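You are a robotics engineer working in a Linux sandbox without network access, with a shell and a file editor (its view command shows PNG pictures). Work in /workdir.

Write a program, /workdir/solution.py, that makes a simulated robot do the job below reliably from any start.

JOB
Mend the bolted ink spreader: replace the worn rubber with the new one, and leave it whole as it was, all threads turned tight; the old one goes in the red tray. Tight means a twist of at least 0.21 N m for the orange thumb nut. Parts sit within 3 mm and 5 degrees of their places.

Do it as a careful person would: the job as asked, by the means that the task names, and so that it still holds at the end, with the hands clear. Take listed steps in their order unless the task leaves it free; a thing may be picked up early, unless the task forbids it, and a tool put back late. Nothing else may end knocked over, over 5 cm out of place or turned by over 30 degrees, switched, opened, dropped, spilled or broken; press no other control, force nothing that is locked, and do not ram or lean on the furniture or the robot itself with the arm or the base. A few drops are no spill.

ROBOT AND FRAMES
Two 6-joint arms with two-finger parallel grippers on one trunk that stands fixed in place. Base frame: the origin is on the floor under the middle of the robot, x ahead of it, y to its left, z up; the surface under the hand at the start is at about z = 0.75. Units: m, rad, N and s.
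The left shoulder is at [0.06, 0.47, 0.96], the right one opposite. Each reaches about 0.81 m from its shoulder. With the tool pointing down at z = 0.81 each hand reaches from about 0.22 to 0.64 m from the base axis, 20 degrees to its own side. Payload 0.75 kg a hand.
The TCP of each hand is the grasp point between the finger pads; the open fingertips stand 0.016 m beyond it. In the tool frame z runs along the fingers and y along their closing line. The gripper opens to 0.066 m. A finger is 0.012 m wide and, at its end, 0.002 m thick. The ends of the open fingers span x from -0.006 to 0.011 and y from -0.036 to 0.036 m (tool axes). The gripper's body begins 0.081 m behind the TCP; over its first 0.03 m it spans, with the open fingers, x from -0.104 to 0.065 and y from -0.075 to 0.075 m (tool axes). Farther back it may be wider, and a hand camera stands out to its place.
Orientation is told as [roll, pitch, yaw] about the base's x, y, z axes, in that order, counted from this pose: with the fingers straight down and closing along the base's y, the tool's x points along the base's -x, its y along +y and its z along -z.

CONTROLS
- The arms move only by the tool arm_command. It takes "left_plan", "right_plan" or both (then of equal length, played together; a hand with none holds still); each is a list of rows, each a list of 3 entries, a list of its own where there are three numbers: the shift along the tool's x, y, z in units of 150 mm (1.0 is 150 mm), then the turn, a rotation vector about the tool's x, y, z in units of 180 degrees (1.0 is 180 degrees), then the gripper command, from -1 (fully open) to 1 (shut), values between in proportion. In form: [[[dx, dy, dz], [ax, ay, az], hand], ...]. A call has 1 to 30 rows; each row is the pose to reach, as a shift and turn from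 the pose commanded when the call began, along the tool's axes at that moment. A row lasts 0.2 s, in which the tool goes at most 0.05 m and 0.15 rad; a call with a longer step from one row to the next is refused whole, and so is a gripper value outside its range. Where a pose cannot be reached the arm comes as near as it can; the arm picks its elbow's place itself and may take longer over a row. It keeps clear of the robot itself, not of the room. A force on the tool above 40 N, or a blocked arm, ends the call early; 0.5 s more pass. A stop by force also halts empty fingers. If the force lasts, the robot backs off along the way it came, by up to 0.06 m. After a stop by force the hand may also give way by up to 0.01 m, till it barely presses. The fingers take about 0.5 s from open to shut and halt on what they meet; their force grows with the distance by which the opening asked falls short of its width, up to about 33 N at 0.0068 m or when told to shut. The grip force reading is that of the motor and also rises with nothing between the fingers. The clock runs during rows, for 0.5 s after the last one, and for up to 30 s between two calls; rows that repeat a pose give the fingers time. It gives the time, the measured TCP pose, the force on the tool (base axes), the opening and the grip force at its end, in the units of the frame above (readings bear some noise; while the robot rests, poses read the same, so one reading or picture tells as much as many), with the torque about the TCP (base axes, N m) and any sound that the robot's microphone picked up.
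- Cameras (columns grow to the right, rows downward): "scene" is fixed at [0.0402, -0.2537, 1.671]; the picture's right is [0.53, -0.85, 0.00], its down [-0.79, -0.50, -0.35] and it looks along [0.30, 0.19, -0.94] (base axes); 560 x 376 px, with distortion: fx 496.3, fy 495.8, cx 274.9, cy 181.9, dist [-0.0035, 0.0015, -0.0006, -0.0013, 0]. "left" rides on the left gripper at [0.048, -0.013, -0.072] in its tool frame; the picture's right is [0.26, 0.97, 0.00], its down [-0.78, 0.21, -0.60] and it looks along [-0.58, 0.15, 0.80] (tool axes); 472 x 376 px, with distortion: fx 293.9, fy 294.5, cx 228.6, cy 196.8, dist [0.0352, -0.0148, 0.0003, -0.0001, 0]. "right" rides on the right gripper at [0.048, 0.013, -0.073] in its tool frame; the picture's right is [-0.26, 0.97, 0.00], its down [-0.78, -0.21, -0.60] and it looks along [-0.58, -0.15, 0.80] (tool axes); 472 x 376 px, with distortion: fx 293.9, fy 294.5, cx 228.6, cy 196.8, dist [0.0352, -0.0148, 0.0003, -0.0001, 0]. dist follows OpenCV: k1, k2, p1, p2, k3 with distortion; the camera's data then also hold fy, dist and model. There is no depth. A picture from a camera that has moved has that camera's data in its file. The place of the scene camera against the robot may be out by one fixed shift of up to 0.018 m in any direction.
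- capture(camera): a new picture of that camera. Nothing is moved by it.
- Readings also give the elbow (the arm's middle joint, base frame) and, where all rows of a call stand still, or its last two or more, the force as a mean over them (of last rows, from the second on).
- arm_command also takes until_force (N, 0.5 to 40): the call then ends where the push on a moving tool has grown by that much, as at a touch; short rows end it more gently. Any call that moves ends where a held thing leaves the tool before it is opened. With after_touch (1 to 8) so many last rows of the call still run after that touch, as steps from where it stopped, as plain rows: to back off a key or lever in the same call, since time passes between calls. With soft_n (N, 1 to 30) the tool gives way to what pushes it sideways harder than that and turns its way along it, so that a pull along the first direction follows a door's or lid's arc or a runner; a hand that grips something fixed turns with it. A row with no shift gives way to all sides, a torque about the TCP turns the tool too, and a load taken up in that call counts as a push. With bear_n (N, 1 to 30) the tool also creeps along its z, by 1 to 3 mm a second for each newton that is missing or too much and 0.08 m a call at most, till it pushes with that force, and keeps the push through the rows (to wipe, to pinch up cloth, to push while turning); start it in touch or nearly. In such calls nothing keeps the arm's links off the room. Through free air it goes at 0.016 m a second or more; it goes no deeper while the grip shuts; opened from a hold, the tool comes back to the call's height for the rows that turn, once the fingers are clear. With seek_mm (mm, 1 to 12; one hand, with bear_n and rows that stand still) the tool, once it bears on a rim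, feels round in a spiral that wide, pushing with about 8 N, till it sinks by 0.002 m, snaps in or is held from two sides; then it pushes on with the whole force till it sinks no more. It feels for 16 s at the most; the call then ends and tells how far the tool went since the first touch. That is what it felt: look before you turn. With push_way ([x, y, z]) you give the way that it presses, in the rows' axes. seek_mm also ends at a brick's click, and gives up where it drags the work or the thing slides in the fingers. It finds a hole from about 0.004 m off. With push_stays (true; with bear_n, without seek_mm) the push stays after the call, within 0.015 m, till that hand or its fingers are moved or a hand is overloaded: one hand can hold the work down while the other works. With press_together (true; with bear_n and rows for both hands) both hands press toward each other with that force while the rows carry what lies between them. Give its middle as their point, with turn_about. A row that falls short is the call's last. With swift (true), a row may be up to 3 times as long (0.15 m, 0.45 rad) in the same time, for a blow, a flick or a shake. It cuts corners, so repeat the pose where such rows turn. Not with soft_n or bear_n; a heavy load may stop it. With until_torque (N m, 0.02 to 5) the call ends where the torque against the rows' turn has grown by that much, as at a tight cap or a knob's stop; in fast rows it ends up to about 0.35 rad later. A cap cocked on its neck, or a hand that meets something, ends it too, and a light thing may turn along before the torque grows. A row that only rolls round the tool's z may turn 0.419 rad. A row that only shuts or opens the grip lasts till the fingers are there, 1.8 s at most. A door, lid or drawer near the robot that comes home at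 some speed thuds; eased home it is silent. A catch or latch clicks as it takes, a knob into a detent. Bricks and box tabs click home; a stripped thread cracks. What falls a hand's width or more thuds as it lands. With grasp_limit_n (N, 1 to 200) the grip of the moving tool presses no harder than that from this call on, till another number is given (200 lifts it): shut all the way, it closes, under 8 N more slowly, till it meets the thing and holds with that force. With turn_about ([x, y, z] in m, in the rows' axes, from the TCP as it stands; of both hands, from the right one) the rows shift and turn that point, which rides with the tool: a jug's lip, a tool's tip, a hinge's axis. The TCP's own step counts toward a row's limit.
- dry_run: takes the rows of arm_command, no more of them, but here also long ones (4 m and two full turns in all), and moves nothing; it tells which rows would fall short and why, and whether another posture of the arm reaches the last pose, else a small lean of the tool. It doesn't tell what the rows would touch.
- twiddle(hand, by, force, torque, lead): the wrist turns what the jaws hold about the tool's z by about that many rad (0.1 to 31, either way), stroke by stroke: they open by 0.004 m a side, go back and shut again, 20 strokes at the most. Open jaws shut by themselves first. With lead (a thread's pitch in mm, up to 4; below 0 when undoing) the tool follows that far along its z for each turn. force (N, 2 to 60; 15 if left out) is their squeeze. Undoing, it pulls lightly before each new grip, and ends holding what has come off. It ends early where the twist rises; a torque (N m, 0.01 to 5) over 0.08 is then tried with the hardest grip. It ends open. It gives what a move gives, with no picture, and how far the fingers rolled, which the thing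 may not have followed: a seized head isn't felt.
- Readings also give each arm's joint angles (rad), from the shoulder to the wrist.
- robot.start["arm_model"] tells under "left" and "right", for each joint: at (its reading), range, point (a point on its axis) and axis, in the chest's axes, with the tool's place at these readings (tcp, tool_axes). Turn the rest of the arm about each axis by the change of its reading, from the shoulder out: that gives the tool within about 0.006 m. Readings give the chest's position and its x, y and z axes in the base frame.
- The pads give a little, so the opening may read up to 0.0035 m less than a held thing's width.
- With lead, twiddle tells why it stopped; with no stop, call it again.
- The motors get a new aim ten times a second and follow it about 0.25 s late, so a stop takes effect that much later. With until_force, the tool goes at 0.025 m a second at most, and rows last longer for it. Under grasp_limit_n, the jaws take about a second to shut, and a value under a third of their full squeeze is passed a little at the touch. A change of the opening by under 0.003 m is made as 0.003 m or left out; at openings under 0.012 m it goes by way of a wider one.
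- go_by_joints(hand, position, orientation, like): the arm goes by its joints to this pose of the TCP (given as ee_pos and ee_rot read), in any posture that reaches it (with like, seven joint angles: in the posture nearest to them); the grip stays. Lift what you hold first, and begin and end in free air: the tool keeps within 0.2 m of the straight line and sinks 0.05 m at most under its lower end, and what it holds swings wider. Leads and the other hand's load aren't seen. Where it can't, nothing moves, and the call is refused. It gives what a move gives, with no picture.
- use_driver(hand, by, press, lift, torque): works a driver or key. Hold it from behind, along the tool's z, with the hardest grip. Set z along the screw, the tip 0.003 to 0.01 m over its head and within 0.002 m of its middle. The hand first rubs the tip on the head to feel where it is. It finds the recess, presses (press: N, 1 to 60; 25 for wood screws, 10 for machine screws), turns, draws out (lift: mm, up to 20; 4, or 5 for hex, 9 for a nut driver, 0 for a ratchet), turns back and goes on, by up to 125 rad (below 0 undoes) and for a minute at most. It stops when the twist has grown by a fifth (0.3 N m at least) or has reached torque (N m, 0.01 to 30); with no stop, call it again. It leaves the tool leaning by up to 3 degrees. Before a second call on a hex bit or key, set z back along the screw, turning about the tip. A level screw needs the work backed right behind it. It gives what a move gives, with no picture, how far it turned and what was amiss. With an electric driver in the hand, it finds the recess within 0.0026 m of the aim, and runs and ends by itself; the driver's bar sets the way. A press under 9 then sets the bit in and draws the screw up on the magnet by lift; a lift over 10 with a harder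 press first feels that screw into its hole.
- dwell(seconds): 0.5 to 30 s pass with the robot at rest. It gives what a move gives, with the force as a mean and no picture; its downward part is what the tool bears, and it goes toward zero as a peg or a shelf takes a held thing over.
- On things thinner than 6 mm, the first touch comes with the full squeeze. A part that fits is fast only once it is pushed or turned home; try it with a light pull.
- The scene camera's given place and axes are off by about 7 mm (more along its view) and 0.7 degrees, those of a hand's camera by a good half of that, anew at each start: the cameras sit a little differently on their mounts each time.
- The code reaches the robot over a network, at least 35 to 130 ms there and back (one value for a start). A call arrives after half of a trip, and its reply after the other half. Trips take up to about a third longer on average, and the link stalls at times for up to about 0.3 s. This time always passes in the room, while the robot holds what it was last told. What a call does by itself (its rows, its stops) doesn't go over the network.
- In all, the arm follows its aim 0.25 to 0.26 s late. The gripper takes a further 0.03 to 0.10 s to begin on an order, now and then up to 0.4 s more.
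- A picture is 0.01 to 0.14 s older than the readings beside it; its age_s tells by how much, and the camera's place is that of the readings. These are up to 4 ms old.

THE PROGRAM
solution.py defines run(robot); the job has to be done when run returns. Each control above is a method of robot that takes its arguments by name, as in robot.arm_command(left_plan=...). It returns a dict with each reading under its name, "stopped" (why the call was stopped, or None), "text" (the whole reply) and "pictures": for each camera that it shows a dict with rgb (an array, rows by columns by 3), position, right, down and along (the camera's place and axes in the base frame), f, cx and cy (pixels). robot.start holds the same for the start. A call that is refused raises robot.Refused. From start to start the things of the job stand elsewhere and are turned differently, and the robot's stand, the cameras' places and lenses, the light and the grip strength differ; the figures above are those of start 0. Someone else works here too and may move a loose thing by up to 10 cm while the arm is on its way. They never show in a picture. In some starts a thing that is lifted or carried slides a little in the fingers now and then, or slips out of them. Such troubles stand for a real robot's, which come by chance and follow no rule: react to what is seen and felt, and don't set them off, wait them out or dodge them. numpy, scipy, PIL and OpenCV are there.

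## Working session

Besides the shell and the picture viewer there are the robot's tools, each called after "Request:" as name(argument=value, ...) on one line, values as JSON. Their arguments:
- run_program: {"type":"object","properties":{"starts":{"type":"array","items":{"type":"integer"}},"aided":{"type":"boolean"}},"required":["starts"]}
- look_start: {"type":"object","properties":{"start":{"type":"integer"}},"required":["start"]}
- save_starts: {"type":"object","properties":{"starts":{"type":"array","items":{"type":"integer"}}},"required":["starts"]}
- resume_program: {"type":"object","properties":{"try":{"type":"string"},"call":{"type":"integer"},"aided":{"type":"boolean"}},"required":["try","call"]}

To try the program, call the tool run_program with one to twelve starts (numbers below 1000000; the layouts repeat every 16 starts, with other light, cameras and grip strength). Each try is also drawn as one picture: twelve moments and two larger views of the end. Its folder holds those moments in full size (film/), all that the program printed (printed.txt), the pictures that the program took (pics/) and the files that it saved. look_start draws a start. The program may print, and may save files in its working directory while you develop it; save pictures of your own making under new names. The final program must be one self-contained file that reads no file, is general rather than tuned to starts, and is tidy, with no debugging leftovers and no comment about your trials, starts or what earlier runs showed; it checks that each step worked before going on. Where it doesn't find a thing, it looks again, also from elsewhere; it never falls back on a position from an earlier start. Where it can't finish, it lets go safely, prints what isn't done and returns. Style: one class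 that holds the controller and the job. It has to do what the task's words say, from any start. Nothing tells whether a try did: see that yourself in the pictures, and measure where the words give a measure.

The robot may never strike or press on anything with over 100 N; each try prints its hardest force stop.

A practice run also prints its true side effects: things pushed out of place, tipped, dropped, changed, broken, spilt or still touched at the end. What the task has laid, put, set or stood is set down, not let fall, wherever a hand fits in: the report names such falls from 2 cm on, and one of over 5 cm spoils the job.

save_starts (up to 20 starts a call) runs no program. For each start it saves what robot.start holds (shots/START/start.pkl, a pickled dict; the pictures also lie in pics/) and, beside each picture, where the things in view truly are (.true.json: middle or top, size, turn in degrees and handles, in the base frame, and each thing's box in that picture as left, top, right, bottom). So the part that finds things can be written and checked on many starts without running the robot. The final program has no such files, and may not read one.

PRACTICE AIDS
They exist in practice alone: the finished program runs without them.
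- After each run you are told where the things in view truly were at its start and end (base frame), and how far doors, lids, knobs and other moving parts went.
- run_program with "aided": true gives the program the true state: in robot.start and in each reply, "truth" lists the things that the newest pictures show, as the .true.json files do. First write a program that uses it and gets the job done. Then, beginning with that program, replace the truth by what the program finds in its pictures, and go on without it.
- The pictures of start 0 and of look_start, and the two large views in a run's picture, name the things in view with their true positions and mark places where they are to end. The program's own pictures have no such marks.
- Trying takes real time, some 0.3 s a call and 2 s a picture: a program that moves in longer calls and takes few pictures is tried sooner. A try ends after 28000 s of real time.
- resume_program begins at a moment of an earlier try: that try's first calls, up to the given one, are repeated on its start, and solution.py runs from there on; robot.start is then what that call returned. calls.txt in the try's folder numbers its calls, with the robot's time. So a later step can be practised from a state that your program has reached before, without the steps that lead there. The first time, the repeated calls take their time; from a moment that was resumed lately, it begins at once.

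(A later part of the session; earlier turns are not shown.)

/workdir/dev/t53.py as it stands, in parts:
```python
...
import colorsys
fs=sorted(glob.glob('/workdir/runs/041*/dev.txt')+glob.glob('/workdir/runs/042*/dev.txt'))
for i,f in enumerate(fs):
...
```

```bash
cd /workdir; sed -n 900,1200p solution.py
```

```text
        drawn = thing is not self.spreader and x > 0.11 and abs(y + 0.03) < 0.2
        return -0.04 < z < 0.07 and x > BENCH_FRONT + thing.shape.radius / 2 and not drawn

    def best_view(self, arm, marks, choices, used):
        """Of (cost, pose) choices, a reachable one that shows the marks and differs from those used."""
        here = self.tool(arm)

        def cost(choice):
            price, target = choice
            seen = in_open_view(arm.view, project(arm.view, carry(inverse(target @ arm.mount), marks))).mean()
            alike = sum(np.exp(-length(gap(other, target) / ([0.08] * 3 + [0.9] * 3)) ** 2) for other in used)
            return (price - 6 * seen + 4 * alike + 100 * leaflet_overlap(target)
                    + 0.1 * length(gap(here, target)[3:]))

        return next((target for _, target in sorted(choices, key=cost)
                     if leaflet_overlap(target) < 0.01 and over_bench(arm, target) and within_reach(arm, target)), None)

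    def viewpoint(self, arm, marks, height, used):
        """A pose for the empty hand to look at these marks from."""
        choices = [(8 * (abs(back - 0.02) + rise),
                    shift(*marks.mean(0)) @ hand_pose(0, 0, height + rise, yaw) @ shift(x=back))
                   for yaw in np.arange(24) * np.pi / 12 for back in (0.0, 0.03, 0.07, 0.12, 0.16, 0.2)
                   for rise in (0.0, 0.03, 0.06)]
        return self.best_view(arm, marks, choices, used)

    def look_round(self, thing, spot, used):
        """Look for a thing round a spot, with the nearer hand that can; returns the share of it that is seen."""
        marks = np.r_[spot, 0.015] + patch((-80, 0, 80), (-80, 0, 80), 0) * MM
        for arm in sorted(self.arms.values(), key=lambda arm: shoulder_span(arm, marks[4])):
            target = self.viewpoint(arm, marks, 0.13, used)
            if target is not None:
                used.append(target)
                self.travel(arm, target)
                fit = self.sight(thing, self.look(arm), LOOSE, spot)
                return fit.share if fit else 0.0
        return 0.0

    def seek(self, thing):
        """Look for a thing where it was, then round about, then all over the bench; a glimpse gets a second look."""
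        spots = BENCH_SPOTS + [(-0.1, y) for y in (0.0, 0.15, -0.15, 0.3, -0.3)]
        if thing.frame is not None:
            steps = [(0, 0), (0, 0), (0, 0.11), (0, -0.11), (-0.09, 0), (0.09, 0)]
            spots = [thing.frame[:2, 3] + step for step in steps] + spots
        used = []
        for spot in spots:
            share = self.look_round(thing, spot, used)
            if 0 < share < thing.well_seen:
                share = self.look_round(thing, thing.frame[:2, 3], used)
            thing.sure = share >= thing.well_seen
            if thing.sure:
                break
        return thing.sure

    def locate(self, thing):
        if not (thing.sure or self.seek(thing)):
            raise Trouble(f"the {thing.name} is nowhere to be seen")

    def survey(self):
        """Rough places of the spreader, the tray and the new rubber, from the first pictures."""
        pictures = self.robot.start["pictures"]
        views = [self.view_of(arm, pictures[side]) for side, arm in self.arms.items()] + [make_view(pictures["scene"])]
        views[2].camera = inverse(BENCH) @ views[2].camera
        reds = [silhouettes(view, RED) for view in views]
        for thing, height, sources in ((self.spreader, 0.0, views), (self.tray, 0.0, reds), (self.new, 0.012, views)):
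            fits = (fit_wide(view, thing.shape, shift(x + 0.05, y, height), LOOSE)
                    for x, y in BENCH_SPOTS[:3] for view in sources)
            good = (fit.frame for fit in fits if fit and fit.match > 0.82 and fit.share > thing.well_seen)
            thing.frame = next(good, None)
        self.spreader.sure = self.spreader.frame is not None

    def take_bearings(self, arm):
        """Look at the spreader from several sides and fit the arm's model to what is seen."""
        used, sightings = [], []
        for _ in range(7):
            target = self.viewpoint(arm, carry(self.spreader.frame, self.spreader.shape.marks), 0.085, used)
            if target is None:
                break
            used.append(target)
            self.travel(arm, target)
            fit = self.sight(self.spreader, self.look(arm), LOOSE, self.spreader.frame[:2, 3])
            if fit and fit.match > 0.75:
                sightings.append(fit)
                before = arm.base
                misfit = calibrate(arm, sightings)
                self.spreader.frame, used = np.eye(4), [arm.base @ inverse(before) @ target for target in used]
                if len(sightings) >= 3 and misfit < 6:
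                    return
                if misfit >= 6:
                    sightings.pop(0)
        self.spreader.sure = False
        raise Trouble(f"the {arm.side} hand gets no good view of the spreader")

    def find_bearings(self):
        """Make the spreader the origin for both arms; the one nearer to it does most of the work."""
        self.locate(self.spreader)
        origin = inverse(levelled(self.spreader.frame))
        for thing in (self.spreader, self.tray, self.new):
            if thing.frame is not None:
                thing.frame = origin @ (levelled(thing.frame) if thing is self.tray else thing.frame)
        for arm in self.arms.values():
            arm.base = origin @ arm.base
        self.main, helper = sorted(self.arms.values(), key=lambda arm: shoulder_span(arm, np.zeros(3)))
        self.take_bearings(helper)
        self.take_bearings(self.main)
        self.set_out()

    # ------------------------------------------------------------ handling

    def crowding(self, part, points):
        """How many millimetres these points reach into the things round a part."""
        things = (self.spreader, self.tray, self.nut, self.bar, self.worn, self.new)
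        return max(intrusion(points, thing) for thing in things if thing is not part and thing.frame is not None) / MM

    def grips(self, part, frame):
        """Ways to hold a part that lies at a frame, as (cost, the tool's pose in the part's frame)."""
        symmetry, alongs, back = (8, [0.0], 0.0) if part is self.nut else (2, np.arange(-4, 5) * 0.01, 3 * MM)
        ways = [(abs(along) / 0.02 + abs(lean) / 0.15,
                 turned @ shift(y=along, z=part.tips + 5 * MM * abs(lean)) @ spin(x=lean)
                 @ hand_pose(0, 0, 0.016, np.pi / 2) @ shift(x=-back))
                for turned in turns_of(np.eye(4), symmetry) for along in alongs for lean in np.arange(-3, 4) * 0.12]
        sweep = finger_sweep(part)
        return [(price + self.crowding(part, carry(frame @ grip, sweep)), grip) for price, grip in ways]

    def drag(self, part, way):
        """Press the shut fingertips on a part and draw it along a level way."""
        top = part.frame @ shift(z=part.shape.top)
        choices = [(arm, levelled(top, top[2, 3] + 2 * MM) @ hand_pose(0, 0, 0.016, yaw) @ shift(x=-4 * MM))
                   for arm in (self.working, self.other(self.working)) for yaw in (np.pi / 2, -np.pi / 2)]
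        arm, target = min(choices, key=lambda choice: (not within_reach(*choice), leaflet_overlap(choice[1])))
        part.sure = False
        self.travel(arm, target)
        self.shut(arm)
        self.move(arm, target, 0.01)
        self.settle(arm, target, 1.5 * MM, 2 * MM, tries=4)
        slide = gap(target, shift(*way) @ target)
        self.command(arm, [slide * max(0, row) / 12 for row in range(-10, 13)], bear_n=4)
        self.rise(arm)
        self.open_to(arm, 0.066)

    def make_room(self, part):
        """If a part lies so near something that the fingers have no room, drag it clear; returns whether it did."""
        def cost(way):
            frame = shift(*way) @ part.frame
            return (min(price for price, _ in self.grips(part, frame))
                    + self.crowding(part, carry(frame, part.shape.spots * [1, 1, 0.5])))

        ways = np.array([(0.025, 0, 0), (-0.025, 0, 0), (0, 0.04, 0), (0, -0.04, 0)]) @ levelled(part.frame)[:3, :3].T
        way = min(ways, key=cost)
        helps = part.frame[2, 3] < 0.02 and cost(way) < cost(np.zeros(3)) - 2
        if helps:
            self.drag(part, way)
        return helps

    def plan(self, part, goal):
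        """The handiest arm and grip to take a part to a goal in one go; None if there is none."""
        choices = []
        for price, grip in self.grips(part, part.frame):
            start = part.frame @ grip
            price += sum(3 * np.exp(-length(gap(other, start) / ([0.015] * 3 + [0.5] * 3)) ** 2)
                         for _, other in part.failed)
            for place in goal.places:
                end = goal.base.frame @ place @ grip
                overlap = max(leaflet_overlap(start), leaflet_overlap(end))
                turning = 0.1 * length(gap(start, end)[3:])
                choices += [(price + 100 * overlap + turning + 0.3 * (arm is not self.working)
                             + 0.5 * sum(side == arm.side for side, _ in part.failed)
                             + (part is self.nut and arm is not self.main)
                             + 0.05 * length(gap(self.tool(arm), start)[3:])
                             + 10 * max(0.0, shoulder_span(arm, end[:3, 3]) - 0.55), arm, grip, place)
                            for arm in self.arms.values() if overlap < 0.035]
        for price, arm, grip, place in sorted(choices, key=lambda choice: choice[0]):
            poses = [frame @ grip for frame in (part.frame, goal.base.frame @ place)]
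            if price <= goal.limit + 3 * len(part.failed) and all(
                    within_reach(arm, shift(z=rise) @ target) for target in poses for rise in (0, 0.1 - target[2, 3])):
                return arm, grip
        return None

    def holds(self, arm, part):
        return abs(self.width(arm) + 1.5 * MM - part.width) < 3.5 * MM

    def pick(self, arm, part, grip):
        """Look at a part from close above, grip it, lift it and measure how it lies in the hand."""
        expected, part.sure = part.frame, False
        self.travel(arm, shift(z=0.045) @ expected @ grip @ shift(x=0.01))
        if not self.sight(part, self.look(arm), NEAR, expected[:2, 3]):
            raise Trouble(f"the {part.name} is not where it was")
        twins = turns_of(part.frame, round(2 * np.pi / part.shape.headings))
        part.frame = min(twins, key=lambda twin: length(gap(expected, twin)))
        if length((part.frame - expected)[:3, 3]) > 0.02 or length(gap(expected, part.frame)[3:]) > 0.4:
            raise Trouble(f"the {part.name} has moved")
        target, part.sure = part.frame @ grip, False
        part.failed.append((arm.side, target))
        self.open_to(arm, part.opening)
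        above = target @ shift(z=-0.014)
        self.move(arm, above, 0.015)
        self.settle(arm, above, 2 * MM, 2 * MM)
        if gap(above, self.tool(arm))[2] < -6 * MM:
            raise Trouble(f"something is in the way to the {part.name}")
        self.move(arm, target, 7 * MM)
        self.settle(arm, target, 1 * MM, 1 * MM, tries=5)
        if not self.sight(part, self.look(arm), CLOSE):
            raise Trouble(f"the {part.name} is not between the fingers")
        part.sure = False
        if gap(part.frame @ grip, self.tool(arm))[2] < -4 * MM:
            raise Trouble(f"the fingers do not get down beside the {part.name}")
        self.shut(arm, 15 if part is self.nut else 200)
        if not self.holds(arm, part):
            raise Trouble(f"the {part.name} was not gripped")
        self.take(arm, part)
        self.rise(arm)
        self.check_hold(arm)
        part.failed.pop()

    def take(self, arm, part):
        """Note how a part that has just been gripped lies in the hand."""
        arm.held, arm.hold, arm.misses = part, inverse(self.tool(arm)) @ part.frame, 0
        arm.hold[1, 3] = 0.0

    def check_hold(self, arm):
        view = self.look(arm)
        if not (self.holds(arm, arm.held) and view.held):
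            raise Trouble(f"the {arm.held.name} is not well in the hand")
        return view

    def handiest(self, arm, goal):
        """The place of a goal that the hand reaches best, as it holds the part."""
        def cost(place):
            target = goal.base.frame @ place @ inverse(arm.hold)
            return (10 * (not within_reach(arm, target)) + 100 * leaflet_overlap(target)
                    + 0.1 * length(gap(self.tool(arm), target)[3:]))

        return min(goal.places, key=cost)

    def face_goal(self, arm, base, place):
        """Bring the held part beside its place on a base, and measure both in one picture."""
        used = []
        for attempt in range(4):
            over = self.raised(arm, base.frame @ place @ inverse(arm.hold))
            if base.shape is None:
                self.travel(arm, over)
                self.check_hold(arm)
                return
            choices = [(10 * length((x, y, z)), shift(x, y, z) @ over) for z in (0, 0.03, 0.06)
                       for x in np.arange(-4, 5) * 0.015 for y in np.arange(-3, 4) * 0.02]
            target = self.best_view(arm, carry(base.frame, base.shape.marks), choices, used)
            if target is None:
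                break
            used.append(target)
            self.travel(arm, target)
            expected, view = base.frame[:2, 3], self.check_hold(arm)
            if base is self.spreader:
                seen = self.sight(base, view, NEAR if attempt > 1 else IN_JIG)
            else:
                seen = self.sight(base, view, NEAR, expected if attempt else None)
            if seen and length(base.frame[:2, 3] - expected) < 0.02:
                return
        base.sure = base is self.spreader
        raise Trouble(f"the {base.name} is not seen")

    def lay(self, arm, frame):
        """Lower the held part to a frame; returns whether it got there."""
        target = frame @ inverse(arm.hold)
        self.travel(arm, target)
        self.move(arm, shift(z=0.012) @ target, 0.015)
        self.settle(arm, shift(z=0.012) @ target, 2 * MM, 2 * MM, tries=2)
        self.move(arm, shift(z=-1.5 * MM) @ target, 4 * MM)
        return length((self.tool(arm) - target)[:3, 3]) < 0.01

    def thread_on(self, arm, frame):
        """Lower the held part over the posts to a frame; returns whether it got there."""
        target, upward = frame @ inverse(arm.hold), frame[:3, 2]
        rise = STUD_TOP + 3.5 * MM - frame[2, 3]
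        above = shift(*upward * rise) @ target
        self.move(arm, shift(z=6 * MM) @ above, 0.015)
        self.move(arm, above, 0.015)
        self.settle(arm, above, 0.5 * MM, tries=8)
        self.creep(arm, shift(z=-1.5 * MM) @ target, -upward * (rise + 1.5 * MM))
        return self.tool(arm)[2, 3] - target[2, 3] < 7 * MM

    def let_go(self, arm):
        part = arm.held
        part.frame = self.tool(arm) @ arm.hold
        self.open_to(arm, part.opening)
        self.rise(arm)

    def set_down(self, arm):
        """Lay the held part at its resting place, by feel alone."""
        rest = arm.held.rest
        self.lay(arm, rest.base.frame @ self.handiest(arm, rest))
        self.let_go(arm)

    def put(self, arm, goal):
        """Put the held part at a goal and see where it has come to lie."""
        part, place = arm.held, self.handiest(arm, goal)
        self.face_goal(arm, goal.base, place)
        lower = self.start_nut if goal is self.nut_seat else self.thread_on if goal.base is self.spreader else self.lay
        if not lower(arm, goal.base.frame @ place):
            raise Trouble(f"the {part.name} does not get down to its place on the {goal.base.name}")
        self.let_go(arm)
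        self.sight(part, self.look(arm), NEAR)
        goal.base.sure = goal.base is not self.tray
```

```bash
cd /workdir; sed -n 1200,1491p solution.py
```

```text
        goal.base.sure = goal.base is not self.tray

    def lies_at(self, part, goal):
        """Whether a part lies at a goal; it is looked for first if that is in doubt."""
        self.locate(part)
        self.locate(goal.base)
        return any(np.all(np.abs(gap(goal.base.frame @ place, part.frame)) < goal.leeway) for place in goal.places)

    def bring(self, part, goal):
        """Take a part to a goal, by way of its resting place if no hand reaches both ends."""
        for _ in range(4):
            arm = self.working
            if not arm.held:
                if self.lies_at(part, goal):
                    return
                if self.make_room(part):
                    continue
                leg, found = goal, self.plan(part, goal)
                if not found:
                    leg, found = part.rest, self.plan(part, part.rest)
                if not found:
                    part.sure = False
                    raise Trouble(f"the {part.name} is out of reach")
                if leg.base is self.spreader:
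                    self.prepare_for(part)
                arm, grip = found
                arm.goal = leg
                self.pick(arm, part, grip)
            self.put(arm, arm.goal)
        if not self.lies_at(part, goal):
            raise Trouble(f"the {part.name} does not stay in its place")

    def bring_bar(self, goal):
        """Take the bar to a goal. If a fall has left it on its edge, it is first tipped over at its resting place."""
        bar, upright = self.bar, self.bar_on_edge
        if not (self.working.held or bar.sure or self.seek(bar)):
            bar.frame, upright.frame, upright.sure = None, shift(0.024, 0, 0.025), False
            self.bring(upright, upright.rest)
            self.drag(upright, (0.016, 0, 0))
            bar.frame = upright.frame
        self.bring(bar, goal)

    def recover(self, arm):
        """After a mishap: lift the hand clear; open it if it is empty, set down a load that keeps failing."""
        self.command(arm, [np.zeros(6)] * 3)
        if arm.held and self.width(arm) > 6 * MM:
            arm.misses += 1
            if arm.misses >= 3:
                self.set_down(arm)
        else:
            if arm.held:
                arm.held.frame = levelled(self.tool(arm) @ arm.hold, 0.01)
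            self.open_to(arm, min(0.066, max(0.04, self.width(arm) + 0.012)))
        self.rise(arm)

    # ------------------------------------------------------------ the nut

    def nut_pose(self, arm, underside):
        """The tool round the nut on the stud, with the wrist rolled as it is."""
        height = self.spreader.frame[2, 3] + max(underside, NUT_HOME + 3 * MM) + self.nut.tips + 0.016
        return hand_pose(*self.nut.frame[:2, 3], height, heading(self.tool(arm)) + np.pi)

    def see_nut(self, arm):
        """Look at the nut on the stud from close above; returns the height of its underside."""
        self.open_to(arm, self.nut.opening)
        for attempt in range(2):
            self.travel(arm, shift(z=0.022) @ self.nut_pose(arm, NUT_HOME))
            self.nut.sure = False
            if not (self.sight(self.nut, self.look(arm), NEAR) and self.lies_at(self.nut, self.nut_seat)):
                raise Trouble("the thumb nut is not seen on the stud")
            x, y, z = (inverse(self.spreader.frame) @ self.nut.frame)[:3, 3]
            if attempt or length((x, y)) < 4 * MM and z < STUD_TOP - 1.5 * MM:
                return z
            self.inspect(3)

    def grip_nut(self, arm, underside, wrist, force):
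        """Wind the open hand back round the nut, clear of the bar, and grip the nut at the right height."""
        self.nut.sure = False
        for _ in range(4):
            self.open_to(arm, 0.04)
            if self.tool(arm)[2, 3] < self.nut_pose(arm, NUT_HOME)[2, 3] - 2.5 * MM:
                self.settle(arm, self.nut_pose(arm, NUT_FREE), 2 * MM, 2.5 * MM, tries=3)
            self.roll(arm, wrist - self.wrist(arm))
            target = self.nut_pose(arm, underside)
            if length(gap(self.tool(arm), target)[:3]) > 6 * MM:
                self.move(arm, target, 7 * MM)
            self.settle(arm, target, 1.0 * MM, 1.5 * MM, tries=4)
            self.shut(arm, force)
            if not self.holds(arm, self.nut):
                break
            if -2.5 * MM < self.tool(arm)[2, 3] - target[2, 3] < 4.5 * MM:
                return
        raise Trouble("the thumb nut is not well between the fingers")

    def stroke(self, arm, angle, pace=0.41, **options):
        """Turn the gripped nut, bearing on it so that the hand cannot ride up; returns whether the twist stopped it."""
        self.bear(arm, 1)
        stopped = self.roll(arm, angle, pace, **options)
        if not stopped:
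            self.bear(arm, -1)
        return stopped

    def nut_comes_off(self, arm):
        """Lift the gripped nut a little; if the spreader comes up with it, put it down again."""
        start, spreader = self.tool(arm), self.spreader.frame
        self.nut.frame = start @ inverse(hand_pose(0, 0, self.nut.tips + 0.016, np.pi / 2))
        self.take(arm, self.nut)
        self.draw_off(arm)
        seen = self.sight(self.spreader, self.check_hold(arm), NEAR)
        free = not seen or seen.frame[2, 3] - spreader[2, 3] < 3 * MM
        self.spreader.frame = spreader
        if not free:
            self.creep(arm, start, start[:3, 3] - self.tool(arm)[:3, 3])
            self.open_to(arm, 0.04)
        return free

    def unscrew(self, arm):
        """Turn the nut off the stud, till the thread is run out or the nut balks at its end; ends holding it."""
        underside = max(NUT_HOME, self.see_nut(arm) - 1.5 * MM)
        for count in range(12):
            self.grip_nut(arm, min(underside, NUT_FREE), SWING, 15 if count else 200)
            limits = {"until_torque": 2 * SNUG} if underside > NUT_FREE - 2 * PITCH else {}
            balked = self.stroke(arm, -2 * SWING, **limits)
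            underside += PITCH * SWING / np.pi
            if (balked or underside > NUT_FREE + 0.5 * PITCH) and self.nut_comes_off(arm):
                return
        raise Trouble("the thumb nut does not come off")

    def start_nut(self, arm, frame):
        """Lower the held nut over the stud; if it is seen to be down on the thread, turn it in before letting go."""
        self.thread_on(arm, frame)
        self.bear(arm, 1)
        self.look(arm)
        x, y, z = (self.tool(arm) @ arm.hold)[:3, 3]
        down = z < (NUT_FREE + STUD_TOP) / 2 and length((x, y) - frame[:2, 3]) < 4 * MM
        if not (down and self.roll(arm, min(3.0, SWING - self.wrist(arm)), until_torque=2 * SNUG)):
            self.bear(arm, -1)
        return down

    def run_down(self, arm):
        """Turn the nut down with a light grip till it is snug, slowly toward the end."""
        underside = self.see_nut(arm)
        for _ in range(10):
            self.grip_nut(arm, underside, -SWING, 15)
            pace = 0.41 if underside > NUT_HOME + 2 * PITCH else 0.2
            if self.stroke(arm, 2 * SWING, pace, until_torque=SNUG) or self.twist(arm) > SNUG:
                return
            underside -= PITCH * SWING / np.pi
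        raise Trouble("the thumb nut does not take its thread")

    def tighten(self, arm):
        """Turn the snug nut on in small steps, with the full grip, till the jerky twist has read tight three times."""
        if self.see_nut(arm) > NUT_HOME + 2.5 * MM:
            raise Trouble("the thumb nut binds before it is down")
        self.grip_nut(arm, NUT_HOME, min(self.wrist(arm), 0.0), 200)
        self.bear(arm, 1)
        twists = [0.0]
        for _ in range(40):
            self.roll(arm, 0.07 if max(twists[-2:]) < 0.75 * TIGHT else 0.035)
            twists.append(self.twist(arm))
            if sum(twist > TIGHT for twist in twists) == 3:
                self.bear(arm, -1)
                return
        raise Trouble("the thumb nut does not get tight")

    def take_nut_off(self):
        if not self.working.held and self.lies_at(self.nut, self.nut_seat):
            self.spreader.shape, self.main.goal = spreader_shape(2), self.nut.rest
            self.unscrew(self.main)
        self.bring(self.nut, self.nut.rest)

    def put_nut_on(self):
        self.bring(self.nut, self.nut_seat)
        self.run_down(self.main)
        self.tighten(self.main)
        self.see_nut(self.main)

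    # ------------------------------------------------------------ the handle

    def reseat(self, arm):
        """Slide the handle, which has ridden up on the jig's blocks, back till it drops between them."""
        frame, middle = self.spreader.frame, np.array([0.031, 0, 0.013])
        self.handle.frame = frame @ shift(0.056, 0, 0.025)
        ways = sorted(self.grips(self.handle, self.handle.frame), key=lambda way: way[0])
        grips = [self.handle.frame @ grip for _, grip in ways]
        grip = next((grip for grip in grips if within_reach(arm, self.raised(arm, grip))), None)
        if grip is None:
            raise Trouble("the handle is out of reach")
        self.open_to(arm, self.handle.opening)
        self.travel(arm, grip)
        self.settle(arm, self.raised(arm, grip), 1 * MM, 3 * MM)
        self.move(arm, grip, 7 * MM)
        self.shut(arm, 10)
        off = (carry(frame, middle) - middle) * [1, 1, 0]
        back = shift(*middle - 1.5 * MM * unit(off)) @ spin(z=-heading(frame)) @ shift(*-middle - off)
        self.move(arm, back @ grip, 1.5 * MM)
        self.open_to(arm, self.handle.opening)
        self.rise(arm)

    def inspect(self, layers):
        """See that the spreader, with this many parts on it, sits in its jig."""
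        arm, used, self.spreader.shape = self.main, [], spreader_shape(layers)
        for _ in range(4):
            target = self.viewpoint(arm, carry(self.spreader.frame, self.spreader.shape.marks), 0.085, used)
            if target is None:
                break
            used.append(target)
            self.travel(arm, target)
            if self.sight(self.spreader, self.look(arm), NEAR):
                if np.all(np.abs(gap(shift(z=NUT_HOME), self.spreader.frame @ shift(z=NUT_HOME))) < SEATED):
                    self.spreader.frame = levelled(self.spreader.frame @ shift(z=NUT_HOME))
                    return
                if len(used) > 1:
                    self.reseat(arm)
        raise Trouble("the spreader is not seen sitting in its jig")

    def prepare_for(self, part):
        """Inspect the spreader before a part goes on, unless that part lies astray on it and hides it."""
        layers = (self.new, self.bar, self.nut).index(part)
        self.spreader.shape = spreader_shape(layers)
        if length(part.frame[:2, 3]) > 0.08:
            self.inspect(layers)

    # ------------------------------------------------------------ the whole

    def set_out(self):
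        """Where the parts are, where they are to go, and where they rest meanwhile, in front of the jig."""
        side = 1 if self.main.side == "left" else -1
        bench = SimpleNamespace(name="bench", shape=None, frame=np.eye(4), sure=True)
        self.nut.rest = make_goal(bench, turns_of(shift(-0.1, 0.075 * side), 8), (20, 20, 6, 200, 200, 500))
        self.bar.rest = make_goal(bench, turns_of(shift(-0.1, -0.025 * side), 2), (15, 15, 6, 100, 150, 200))
        self.bar_on_edge.rest = self.bar.rest
        self.worn.rest = self.new.rest = make_goal(self.bar, turns_of(shift(z=0.01), 2), np.zeros(6))
        self.in_tray = make_goal(self.tray, turns_of(shift(z=0.004) @ spin(z=np.pi / 2), 2), (33, 22, 6, 70, 120, 500))
        self.rubber_seat = make_goal(self.spreader, [shift(-0.011, 0, 0.025)], (2.5, 2.5, 2.5, 30, 60, 35), 2.5)
        self.bar_seat = make_goal(self.spreader, turns_of(shift(z=0.034), 2), (2.5, 2.5, 2.5, 30, 80, 35))
        self.nut_seat = make_goal(self.spreader, turns_of(shift(z=NUT_FREE), 8), (11, 11, 15, 300, 300, 500))
        self.worn.frame, self.bar.frame = self.rubber_seat.places[0], self.bar_seat.places[0]
        self.nut.frame = shift(z=NUT_HOME)
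        self.worn.sure = self.bar.sure = self.nut.sure = True

    def steps(self):
        return [("look over the bench", self.survey),
                ("find the spreader", self.find_bearings),
                ("take the thumb nut off", self.take_nut_off),
                ("check the spreader", lambda: self.inspect(2)),
                ("take the clamp bar off", lambda: self.bring_bar(self.bar.rest)),
                ("check the spreader", lambda: self.inspect(1)),
                ("lay the worn rubber in the red tray", lambda: self.bring(self.worn, self.in_tray)),
                ("put the new rubber on", lambda: self.bring(self.new, self.rubber_seat)),
                ("put the clamp bar on", lambda: self.bring_bar(self.bar_seat)),
                ("screw the thumb nut on tight", self.put_nut_on),
                ("check the whole spreader", lambda: self.inspect(3))]

    def persist(self, step):
        """Do a step, beginning it anew after each mishap; returns whether it got done."""
        for attempt in range(12):
            try:
                if attempt and self.working:
                    self.recover(self.working)
                step()
                return True
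            except (Trouble, self.robot.Refused) as error:
                self.note(error)
        return False

    def note(self, error):
        print("Mishap:", error)

    def stand_back(self):
        """Set down what is still held and take the hand away."""
        arm = self.working
        if arm is None:
            return
        if arm.held:
            self.set_down(arm)
        self.open_to(arm, max(0.04, self.width(arm)))
        self.park(arm)

    def mend(self):
        steps = self.steps()
        while steps and self.persist(steps[0][1]):
            steps.pop(0)
        self.persist(self.stand_back)
        if steps:
            print("Not done:", "; ".join(words for words, _ in steps))
        else:
            print("The spreader is mended and the worn rubber lies in the red tray.")


def run(robot):
    SpreaderRepair(robot).mend()
```

```bash
cd /workdir; cat dev/sh.py; cat dev/e22.py; cat dev/e20.py; cat dev/build.py; cat dev/ed.py; cat dev/d0_log.py; cat runs/044_start179/printed.txt; ls runs/044_start179; ls runs/044_start179/pics | head -80
```

```text
import sys,glob
from PIL import Image, ImageDraw
run=sys.argv[1]; ims=[]
for n in sys.argv[2:]:
    p=glob.glob(f'/workdir/runs/{run}/pics/{int(n):03d}_*.png')[0]
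    im=Image.open(p).convert('RGB').resize((378,301)); ImageDraw.Draw(im).text((4,4),p.split("/")[-1],fill=(255,255,0)); ims.append(im)
W,H=ims[0].size; c=min(4,len(ims))
sh=Image.new('RGB',(W*c,H*((len(ims)+c-1)//c)))
for i,im in enumerate(ims): sh.paste(im,((i%c)*W,(i//c)*H))
sh.save('/workdir/v/a.png')
# practice only: let parts fall out of the fingers in mid-carry, to exercise the recovery
CHANCE = 0.7
def experiment(x):
    rng = np.random.default_rng(int(abs(x.robot.start['left_ee_pos'][0] * 1e4) + abs(x.robot.start['right_ee_pos'][1] * 1e7)) + 1)
    done, plain, state = set(), x.command, dict(key=None, wait=0)
    def command(arm, steps, **o):
        far = max(length(s[:3]) for s in steps)
        if arm.held and not o and far > 0.025 and len(steps) > 4:
            key = (arm.held.name, getattr(x, 'k', 0))
            if key != state['key']:
                state.update(key=key, wait=int(rng.integers(0, 3)) if rng.random() < CHANCE else 99)
            if key not in done and state['wait'] <= 0:
                done.add(key)
                k = int(rng.integers(1, len(steps) - 2)); wide = float(np.clip(1 - 2 * (x.width(arm) + 0.008) / 0.066, -1, 1))
                seq = list(steps[:k + 2]) + [steps[min(k + 2, len(steps) - 1)]] * 4
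                rows = [[(s[:3] / 0.15).tolist(), (s[3:] / np.pi).tolist(), arm.grip if i < k else wide] for i, s in enumerate(seq)]
                x.call('arm_command', **{arm.side + '_plan': rows})
                plain(arm, [np.zeros(6)] * 4)
                x.call('capture', camera='scene')
                T = [t for t in x.readings.get('truth') or [] if t['name'].endswith(arm.held.name)]
                info = T and ((np.array(T[0]['centre']) - x.S0) * 1000, T[0]['tilt'])
                x.say('DROP', key, 'tool', x.tool(arm)[:3, 3] * 1000, 'w %.1f' % (x.width(arm) * 1000), 'lies', info)
                raise Trouble('dropped %s %s' % (key[0], info))
            state['wait'] -= 1
        return plain(arm, steps, **o)
    x.command = command
    mark = x.mark
    def marked(name):
        keep = {k: x.__dict__.pop(k) for k in ('command', 'mark')}
        mark(name); x.__dict__.update(keep)
    x.mark = marked
    x.mend()
def experiment(x):
    x.mend()
import sys,glob,os
os.chdir('/workdir/dev')
parts=['p1_geo.py','p2_vis.py','p3_shapes.py','p5_things.py','p4_kin.py']+sorted(glob.glob('c[0-9]*.py'))
s=''.join(open(p).read() for p in parts)
open('core.py','w').write(s)
if len(sys.argv)>1:
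    if sys.argv[1]=='final': s+=open('z_run.py').read()
    else:
        s+=open('d0_log.py').read()+open(sys.argv[1]).read()
        s+='\nSTATE = %r\n'%(open(glob.glob('/workdir/runs/'+sys.argv[2])[0]).read() if len(sys.argv)>2 else None)
    open('/workdir/solution.py','w').write(s); compile(s,'s','exec')
import glob
def sub(path, old, new):
    s=open(path).read(); assert s.count(old)==1,(path,old,s.count(old)); open(path,'w').write(s.replace(old,new))
def subany(old,new):
    ps=[p for p in glob.glob('/workdir/dev/[pc][0-9]_*.py') if old in open(p).read()]; assert len(ps)==1,(old,ps); sub(ps[0],old,new)


import pickle, base64, zlib, traceback, time
np.set_printoptions(precision=2, suppress=True, linewidth=170)
_fit_near = fit_near
FITS = []
def fit_near(view, shape, frame, doubt):
    f = _fit_near(view, shape, frame, doubt)
    if len(FITS) < 4000: FITS.append((getattr(view, 'n', 0), shape, frame, doubt, f and (f.frame, f.match, f.share, f.tint)))
    return f
class Dev(SpreaderRepair):
    def __init__(self, robot, state=None):
        self.log = []; self.out = open('dev.txt', 'w'); self.n = 0
        super().__init__(robot)
        if state is not None:
            self.__dict__.update(pickle.loads(zlib.decompress(base64.b64decode(state))))
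            self.robot = robot; self.readings.update(robot.start)
    def say(self, *a):
        print('[%d %.0fs]' % (self.n, self.readings['clock']), *a, file=self.out, flush=True)
    def note(self, e):
        self.say('TROUBLE', e); print(self.n, str(e)[:150])
    def call(self, control, **k):
        r = super().call(control, **k); self.n += 1
        rr = {a: b for a, b in r.items() if a != 'pictures'}
        if control == 'capture':
            rr['picture'] = {**r['pictures'][k['camera']]}; rr['picture']['rgb'] = np.array(rr['picture']['rgb'], np.uint8)
        self.log.append((self.n, control, k, rr))
        extra = ' / '.join(l for l in r['text'].split('\n') if l and not l.startswith(('left_', 'right_', 'chest', 'clock')))
        if r.get('stopped') or control not in ('arm_command', 'capture') or any(x in k for x in ('bear_n', 'until_torque')) or 'sound' in extra.lower() or 'heard' in extra.lower():
            self.say(control, {a: b for a, b in k.items() if 'plan' not in a}, 'STOP:', r.get('stopped'), '|', extra)
        return r
    def view_of(self, arm, picture):
        v = super().view_of(arm, picture); v.n = self.n
        if self.log:
            self.log[-1][3]['state'] = dict(camera=v.camera, joints=v.joints, mount=arm.mount, offsets=arm.offsets, width=self.width(arm), covered=np.packbits(v.covered), side=arm.side, base=arm.base)
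        return v
    def look(self, arm):
        v = super().look(arm)
        if arm.held:
            self.log[-1][3]['state']['covered2'] = np.packbits(v.covered)
            f = v.held
            self.say('  held', arm.held.name, f and '%.2f %.2f' % (f.match, f.share), arm.hold[:3, 3] * 1000, 'up', arm.hold[:3, 2] * 57.3, self.versus(arm.held.name, self.tool(arm) @ arm.hold))
        return v
    NAMES = {'spreader': ('spreader handle', (31, 0, 33.3)), 'red tray': ('red tray', (0, 0, 14)), 'thumb nut': ('orange thumb nut', (0, 0, 8)), 'clamp bar': ('clamp bar', (0, 0, 5)), 'worn rubber': ('worn rubber', (0, 0, 4.5)), 'new rubber': ('new rubber', (0, 0, 4.5))}
    def versus(self, name, frame):
        T = {t['name']: t for t in self.readings.get('truth') or [] if 'centre' in t}
        if 'spreader jig' in T: self.S0 = np.array(T['spreader jig']['centre']) - (.02, 0, .012)
        n, c = self.NAMES[name]
        if n not in T or not hasattr(self, 'S0'): return ''
        return 'err %s tilt %s' % ((carry(frame, np.array(c) * MM) - (np.array(T[n]['centre']) - self.S0)) * 1000, T[n]['tilt'])
    def sight(self, thing, view, doubt, around=None):
        f = super().sight(thing, view, doubt, around)
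        self.say('  sight', thing.name, *(['%.2f %.2f %.2f' % (f.match, f.share, f.tint), f.frame[:3, 3] * 1000, np.degrees(turn_vector(f.frame[:3, :3])), self.versus(thing.name, f.frame)] if f else ['NONE']))
        return f
    def show(self, arm, tag, target=None):
        T = self.tool(arm)
        e = base_gap(target, T) * 1000 if target is not None else T[:3, 3] * 1000
        self.say(tag, arm.side[0], e, 'q6 %.2f' % self.wrist(arm), 'F', self.reading(arm, 'contact_force'), 'M', self.reading(arm, 'torque'), 'w %.1f' % (self.width(arm) * 1000), self.reading(arm, 'grip_force'))
    def move(self, arm, target, stride=.03):
        super().move(arm, target, stride); self.show(arm, 'move %s' % (target[:3, 3] * 1000).round(), target)
    def settle(self, arm, target, *a, **k):
        n = self.n; super().settle(arm, target, *a, **k); self.show(arm, 'settle x%d' % (self.n - n), target)
    def creep(self, arm, target, *a, **k):
        self.trace = []; r = super().creep(arm, target, *a, **k)
        self.say('   trace', ' '.join('(%.1f %.1f %.1f)' % tuple(((t - target)[:3, 3] * 1000)) for t in self.trace)); self.trace = None
        self.show(arm, 'creep %s %s' % ((target[:3, 3] * 1000).round(), r), target); return r
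    def follow(self, arm, path):
        super().follow(arm, path)
        if getattr(self, 'trace', None) is not None: self.trace.append(self.tool(arm))
    def roll(self, arm, angle, *a, **k):
        r = super().roll(arm, angle, *a, **k); self.show(arm, 'roll %.2f %s' % (angle, r)); return r
    def bear(self, arm, sign):
        super().bear(arm, sign); self.show(arm, 'bear %+d' % sign)
    def start_nut(self, arm, frame):
        r = super().start_nut(arm, frame); self.say('START_NUT', r, (self.tool(arm) @ arm.hold)[:3, 3] * 1000); return r
    def shut(self, arm, force=200):
        super().shut(arm, force); self.show(arm, 'shut')
    def persist(self, step):
        r = super().persist(step); self.k = getattr(self, 'k', 0) + 1
        self.mark('s%02d' % self.k); self.save(); return r
    def steps(self):
        return super().steps()[getattr(self, 'k', 0):]
    def plan(self, part, goal):
        r = super().plan(part, goal)
        self.say('PLAN', part.name, '->', goal.base.name, r and (r[0].side, r[1][:3, 3] * 1000, r[1][:3, 2], r[1][:3, 0]))
        return r
    def take_bearings(self, arm):
        super().take_bearings(arm); self.say('BEARINGS', arm.side, 'offsets', arm.offsets * 1000, 'fingers %.2f' % arm.fingers.match, 'S', inverse(arm.base)[:3, 3] * 1000, '%.1f' % np.degrees(heading(arm.base)))
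    def mark(self, name):
        d = {a: b for a, b in self.__dict__.items() if a not in ('log', 'out', 'robot')}
        d['readings'] = {a: b for a, b in self.readings.items() if a not in ('pictures', 'truth', 'text')}
        views = {s: a.view for s, a in self.arms.items()}
        for a in self.arms.values(): a.view = a.view and SimpleNamespace(**{k: getattr(a.view, k) for k in ('focal', 'middle', 'dist', 'size', 'covered')})
        open('state_%s_%d.txt' % (name, self.n), 'wb').write(base64.b64encode(zlib.compress(pickle.dumps(d))))
        for s, a in self.arms.items(): a.view = views[s]
        self.say('MARK', name)
    def save(self):
        pickle.dump(self.log, open('log.pkl', 'wb')); pickle.dump(FITS, open('fits.pkl', 'wb'))
def run(robot):
    x = Dev(robot, STATE); t = time.time()
    try: experiment(x)
    except Exception: x.say(traceback.format_exc()); print(traceback.format_exc()[-400:])
    finally: x.save(); print('calls', x.n, 'clock', x.readings['clock'], 'real %.0f' % (time.time() - t))
Mishap: the left arm was stopped: stopped in row 8 (left hand): the held thing left the tool; the commanded pose is now the measured one
Mishap: the new rubber is nowhere to be seen
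Mishap: the new rubber is nowhere to be seen
Mishap: the new rubber is nowhere to be seen
Mishap: the new rubber is nowhere to be seen
Mishap: the new rubber is nowhere to be seen
Mishap: the new rubber is nowhere to be seen
Mishap: the new rubber is nowhere to be seen
Mishap: the new rubber is nowhere to be seen
Mishap: the new rubber is nowhere to be seen
Mishap: the new rubber is nowhere to be seen
Mishap: the new rubber is nowhere to be seen
Not done: put the new rubber on; put the clamp bar on; screw the thumb nut on tight; check the whole spreader
calls.txt
film
film.png
pics
printed.txt
solution.py
000_left.json
000_left.png
000_right.json
000_right.png
000_scene.json
000_scene.png
004_right.json
004_right.png
007_right.json
007_right.png
009_right.json
009_right.png
013_left.json
013_left.png
016_left.json
016_left.png
020_left.json
020_left.png
024_left.json
024_left.png
089_left.json
089_left.png
092_left.json
092_left.png
099_left.json
099_left.png
102_left.json
102_left.png
104_left.json
104_left.png
110_left.json
110_left.png
120_left.json
120_left.png
122_left.json
122_left.png
129_left.json
129_left.png
131_left.json
131_left.png
136_right.json
136_right.png
139_right.json
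139_right.png
148_right.json
148_right.png
161_right.json
161_right.png
163_right.json
163_right.png
170_right.json
170_right.png
172_right.json
172_right.png
175_left.json
175_left.png
178_left.json
178_left.png
180_left.json
180_left.png
187_left.json
187_left.png
191_left.json
191_left.png
193_left.json
193_left.png
198_left.json
198_left.png
201_left.json
201_left.png
203_left.json
203_left.png
206_right.json
206_right.png
210_left.json
210_left.png
212_left.json
212_left.png
214_left.json
214_left.png
```

```bash
cd /workdir; python3 dev/sh.py 044_start179 191 193 198 201 203 206 210 212; sed -n 188,215p runs/044_start179/calls.txt | cut -c1-220
```

```text
188 394.5 s capture
189 401.2 s arm_command
190 404.2 s arm_command
191 404.4 s capture
192 409.9 s arm_command
193 415.4 s arm_command
194 415.5 s capture
195 423.6 s arm_command
196 427.5 s arm_command
197 427.6 s capture
198 435.1 s arm_command
199 435.2 s capture
200 442.9 s arm_command
201 449.0 s arm_command
202 450.6 s arm_command
203 450.7 s capture
204 459.4 s arm_command
205 461.3 s arm_command
206 467.4 s arm_command
207 469.6 s arm_command
208 469.8 s capture
209 478.9 s arm_command
210 484.1 s arm_command
211 484.3 s capture
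212 491.7 s arm_command
213 495.4 s arm_command
214 495.5 s capture
215 499.0 s arm_command
```

View /workdir/v/a.png

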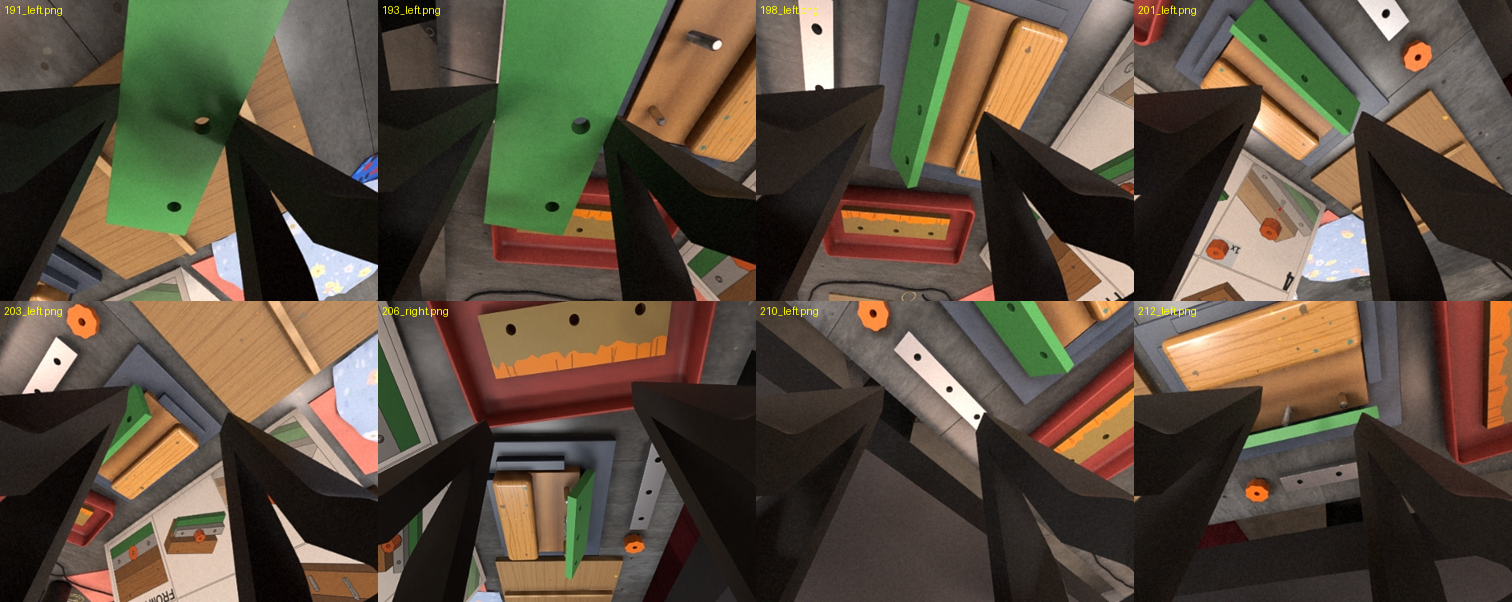

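```bash
cd /workdir; grep -H "DROP" runs/*/dev.txt | sed 's/runs\///; s/\/dev.txt//' | cut -c1-190 | awk '{print}' | tail -120
```

```text
024_start32:[92 196s] DROP ('clamp bar', 4) tool [-99.16  20.06  29.61] w 0.0 lies (array([-100.,   23.,    5.]), 0)
024_start32:[126 259s] DROP ('worn rubber', 6) tool [ -12.78 -238.32   86.78] w 0.0 lies (array([  20., -253.,   21.]), 11)
024_start32:[171 333s] DROP ('new rubber', 7) tool [-17.29 181.67  80.6 ] w 0.0 lies (array([-18., 182.,  18.]), 5)
024_start32:[229 429s] DROP ('clamp bar', 8) tool [-59.74 -20.41 148.22] w 0.0 lies (array([-73.,  -5.,   5.]), 0)
024_start33:[65 156s] DROP ('thumb nut', 2) tool [-99.23  76.13  32.49] w 0.0 lies (array([-100.,   75.,    8.]), 0)
024_start33:[133 261s] DROP ('worn rubber', 6) tool [ -22.46 -207.39   86.71] w 0.0 lies (array([  21., -225.,   22.]), 11)
024_start33:[206 374s] DROP ('clamp bar', 8) tool [-57.91  22.93 151.07] w 0.0 lies (array([-71.,  18.,   5.]), 0)
024_start35:[126 253s] DROP ('worn rubber', 6) tool [  -0.51 -193.28   31.89] w 0.0 lies (array([  -4., -195.,    8.]), 0)
024_start35:[146 287s] DROP ('new rubber', 7) tool [-60.51 294.1   94.66] w 0.0 lies (array([-63., 296.,  19.]), 5)
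024_start35:[208 376s] DROP ('clamp bar', 8) tool [-60.42  17.14 118.32] w 0.0 lies (array([-76.,  20.,   5.]), 180)
024_start35:[261 448s] DROP ('thumb nut', 9) tool [-105.64   74.63   51.64] w 0.0 lies (array([-105.,   76.,    8.]), 0)
024_start36:[95 198s] DROP ('clamp bar', 4) tool [-100.26   20.46   92.27] w 0.0 lies (array([-72.,   9.,   5.]), 180)
024_start36:[158 294s] DROP ('worn rubber', 6) tool [-8.9   2.95 91.45] w 0.0 lies (array([-10.,  -1.,  46.]), 42)
024_start36:[240 491s] DROP ('new rubber', 7) tool [-9.63  1.95 81.1 ] w 0.0 lies (array([-34.,  14.,  23.]), 18)
024_start36:[303 594s] DROP ('clamp bar', 8) tool [-100.64   26.77   87.66] w 0.0 lies (array([-102.,   24.,    5.]), 180)
024_start36:[359 694s] DROP ('thumb nut', 9) tool [  4.71 -47.75 111.04] w 0.0 lies (array([-74., -67.,   8.]), 0)
024_start37:[64 152s] DROP ('thumb nut', 2) tool [-101.6   -74.4    90.61] w 0.0 lies (array([-98., -72.,   8.]), 0)
024_start37:[122 236s] DROP ('worn rubber', 6) tool [  31.54 -140.06   88.78] w 0.0 lies (array([  25., -104.,   40.]), 11)
024_start37:[224 408s] DROP ('clamp bar', 8) tool [-60.65 -20.17 117.23] w 0.0 lies (array([-75., -27.,   5.]), 0)
024_start40:[136 262s] DROP ('worn rubber', 6) tool [ -92.18 -227.57   95.31] w 0.0 lies (array([ -75., -175.,   24.]), 29)
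024_start40:[182 345s] DROP ('new rubber', 7) tool [-83.96 298.15  79.57] w 0.0 lies (array([-84., 302.,  21.]), 0)
024_start40:[248 443s] DROP ('clamp bar', 8) tool [-58.19  18.51 152.93] w 0.0 lies (array([-89., -12.,   5.]), 0)
024_start40:[297 513s] DROP ('thumb nut', 9) tool [-98.45  75.26  90.7 ] w 0.0 lies (array([-64.,  74.,   8.]), 180)
024_start41:[177 396s] DROP ('new rubber', 7) tool [-64.89 134.61 103.  ] w 0.0 lies (array([-46., 153.,  17.]), 5)
024_start41:[234 487s] DROP ('clamp bar', 8) tool [-43.31   1.99  88.01] w 0.0 lies (array([-90.,  20.,   5.]), 0)
024_start42:[57 137s] DROP ('thumb nut', 2) tool [-78.18 -59.13  89.34] w 0.0 lies (array([-145.,   -6.,    8.]), 0)
024_start42:[101 201s] DROP ('clamp bar', 4) tool [-100.04   29.71   88.85] w 0.0 lies (array([-22.,   2.,  38.]), 5)
024_start42:[296 525s] DROP ('clamp bar', 8) tool [  0.67 -11.39  83.16] w 0.0 lies (array([30., 37., 37.]), 90)
024_start43:[126 258s] DROP ('worn rubber', 6) tool [  41.49 -232.79   87.25] w 0.0 lies (array([  41., -192.,   32.]), 0)
024_start43:[165 327s] DROP ('new rubber', 7) tool [ 44.31 205.83  94.15] w 0.0 lies (array([ 43., 204.,  20.]), 5)
024_start43:[269 514s] DROP ('thumb nut', 9) tool [ 32.07 -40.04 117.7 ] w 0.0 lies (array([ 20., -41.,  38.]), 90)
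024_start44:[123 256s] DROP ('worn rubber', 6) tool [ -39.67 -215.4    84.28] w 0.0 lies (array([ -51., -216.,    8.]), 0)
024_start44:[149 308s] DROP ('new rubber', 7) tool [-58.33 112.21 108.64] w 0.0 lies (array([-48., 175.,  16.]), 5)
024_start44:[210 402s] DROP ('clamp bar', 8) tool [48.43 -3.19 86.72] w 0.0 lies (array([22.,  7., 37.]), 90)
029_start112:[129 248s] DROP ('worn rubber', 6) tool [  -5.76 -237.69   31.22] w 0.0 lies (array([ -10., -238.,    8.]), 0)
029_start112:[158 300s] DROP ('new rubber', 7) tool [-29.94  94.56  96.16] w 0.0 lies (array([-23., 131.,  13.]), 21)
029_start112:[218 391s] DROP ('clamp bar', 8) tool [-59.67  41.39 145.2 ] w 0.0 lies (array([-72.,  37.,   5.]), 0)
029_start112:[274 476s] DROP ('thumb nut', 9) tool [-100.19  -74.71   59.45] w 0.0 lies (array([-101.,  -78.,    8.]), 0)
029_start113:[95 198s] DROP ('clamp bar', 4) tool [ 1.64  2.97 92.76] w 0.0 lies (array([ 0.,  0., 39.]), 0)
029_start113:[158 298s] DROP ('worn rubber', 6) tool [  28.31 -185.59   85.16] w 0.0 lies (array([  21., -149.,   32.]), 15)
029_start113:[204 377s] DROP ('new rubber', 7) tool [-18.55 157.1  116.7 ] w 0.0 lies (array([-17., 192.,  13.]), 0)
029_start113:[268 475s] DROP ('clamp bar', 8) tool [-15.53   4.68 106.  ] w 0.0 lies (array([-78.,  16.,   5.]), 180)
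029_start114:[68 170s] DROP ('thumb nut', 2) tool [-97.68  75.53  89.74] w 0.0 lies (array([-66.,  51.,   8.]), 0)
029_start114:[151 303s] DROP ('worn rubber', 6) tool [  -1.85 -223.35   40.27] w 0.0 lies (array([  -3., -222.,    8.]), 0)
029_start114:[210 400s] DROP ('clamp bar', 8) tool [-99.07 -22.68  86.42] w 0.0 lies (array([-96., -24.,   5.]), 0)
029_start115:[66 151s] DROP ('thumb nut', 2) tool [-99.46  74.18  31.79] w 0.0 lies (array([-103.,   78.,    8.]), 0)
029_start115:[131 258s] DROP ('worn rubber', 6) tool [-9.25  4.22 93.92] w 0.0 lies (array([-10.,   0.,  47.]), 17)
029_start115:[201 400s] DROP ('new rubber', 7) tool [-67.47 124.2  102.19] w 0.0 lies (array([-61., 210.,  21.]), 6)
029_start115:[264 492s] DROP ('clamp bar', 8) tool [-14.26 -15.09  99.27] w 0.0 lies (array([-77., -29.,   5.]), 0)
029_start115:[319 577s] DROP ('thumb nut', 9) tool [ 3.98 61.68 86.89] w 0.0 lies (array([-85.,  73.,   8.]), 0)
029_start116:[101 218s] DROP ('clamp bar', 4) tool [-98.71  21.62  28.37] w 0.0 lies (array([-100.,   25.,    5.]), 0)
029_start116:[137 279s] DROP ('worn rubber', 6) tool [ -30.86 -191.88   34.94] w 0.0 lies (array([ -34., -192.,    8.]), 0)
029_start116:[235 469s] DROP ('clamp bar', 8) tool [ 1.8  -5.4  86.82] w 0.0 lies (array([-16.,  -1.,  46.]), 100)
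029_start117:[66 151s] DROP ('thumb nut', 2) tool [-100.19  -74.8    29.51] w 25.3 lies (array([-100.,  -76.,    8.]), 0)
029_start117:[139 276s] DROP ('worn rubber', 6) tool [  -5.26 -197.03   86.37] w 0.0 lies (array([   0., -198.,    8.]), 0)
029_start117:[159 316s] DROP ('new rubber', 7) tool [-61.68 135.92 120.53] w 0.0 lies (array([-73., 147.,  16.]), 2)
029_start117:[217 405s] DROP ('clamp bar', 8) tool [ 3.27  7.16 83.24] w 0.0 lies (array([-14.,  10.,  45.]), 46)
029_start117:[557 1536s] DROP ('thumb nut', 9) tool [31.71 61.62 82.39] w 1.0 lies (array([24., 52., 44.]), 24)
029_start118:[60 154s] DROP ('thumb nut', 2) tool [-101.95   73.9    87.08] w 0.0 lies (array([-89.,  65.,   8.]), 0)
029_start118:[142 290s] DROP ('new rubber', 7) tool [-38.52 131.52 102.33] w 0.0 lies (array([-31., 181.,  18.]), 5)
029_start119:[135 285s] DROP ('worn rubber', 6) tool [   5.24 -135.15   84.42] w 0.0 lies (array([  18., -129.,   37.]), 9)
029_start119:[181 365s] DROP ('new rubber', 7) tool [-55.84  52.45 138.27] w 0.0 lies (array([-60.,  70.,  17.]), 3)
029_start119:[264 496s] DROP ('clamp bar', 8) tool [-26.07  22.53 149.69] w 0.0 lies (array([-73.,  18.,   5.]), 180)
029_start119:[410 712s] DROP ('thumb nut', 9) tool [-99.57  76.82  60.33] w 0.0 lies (array([-103.,   82.,    8.]), 0)
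```

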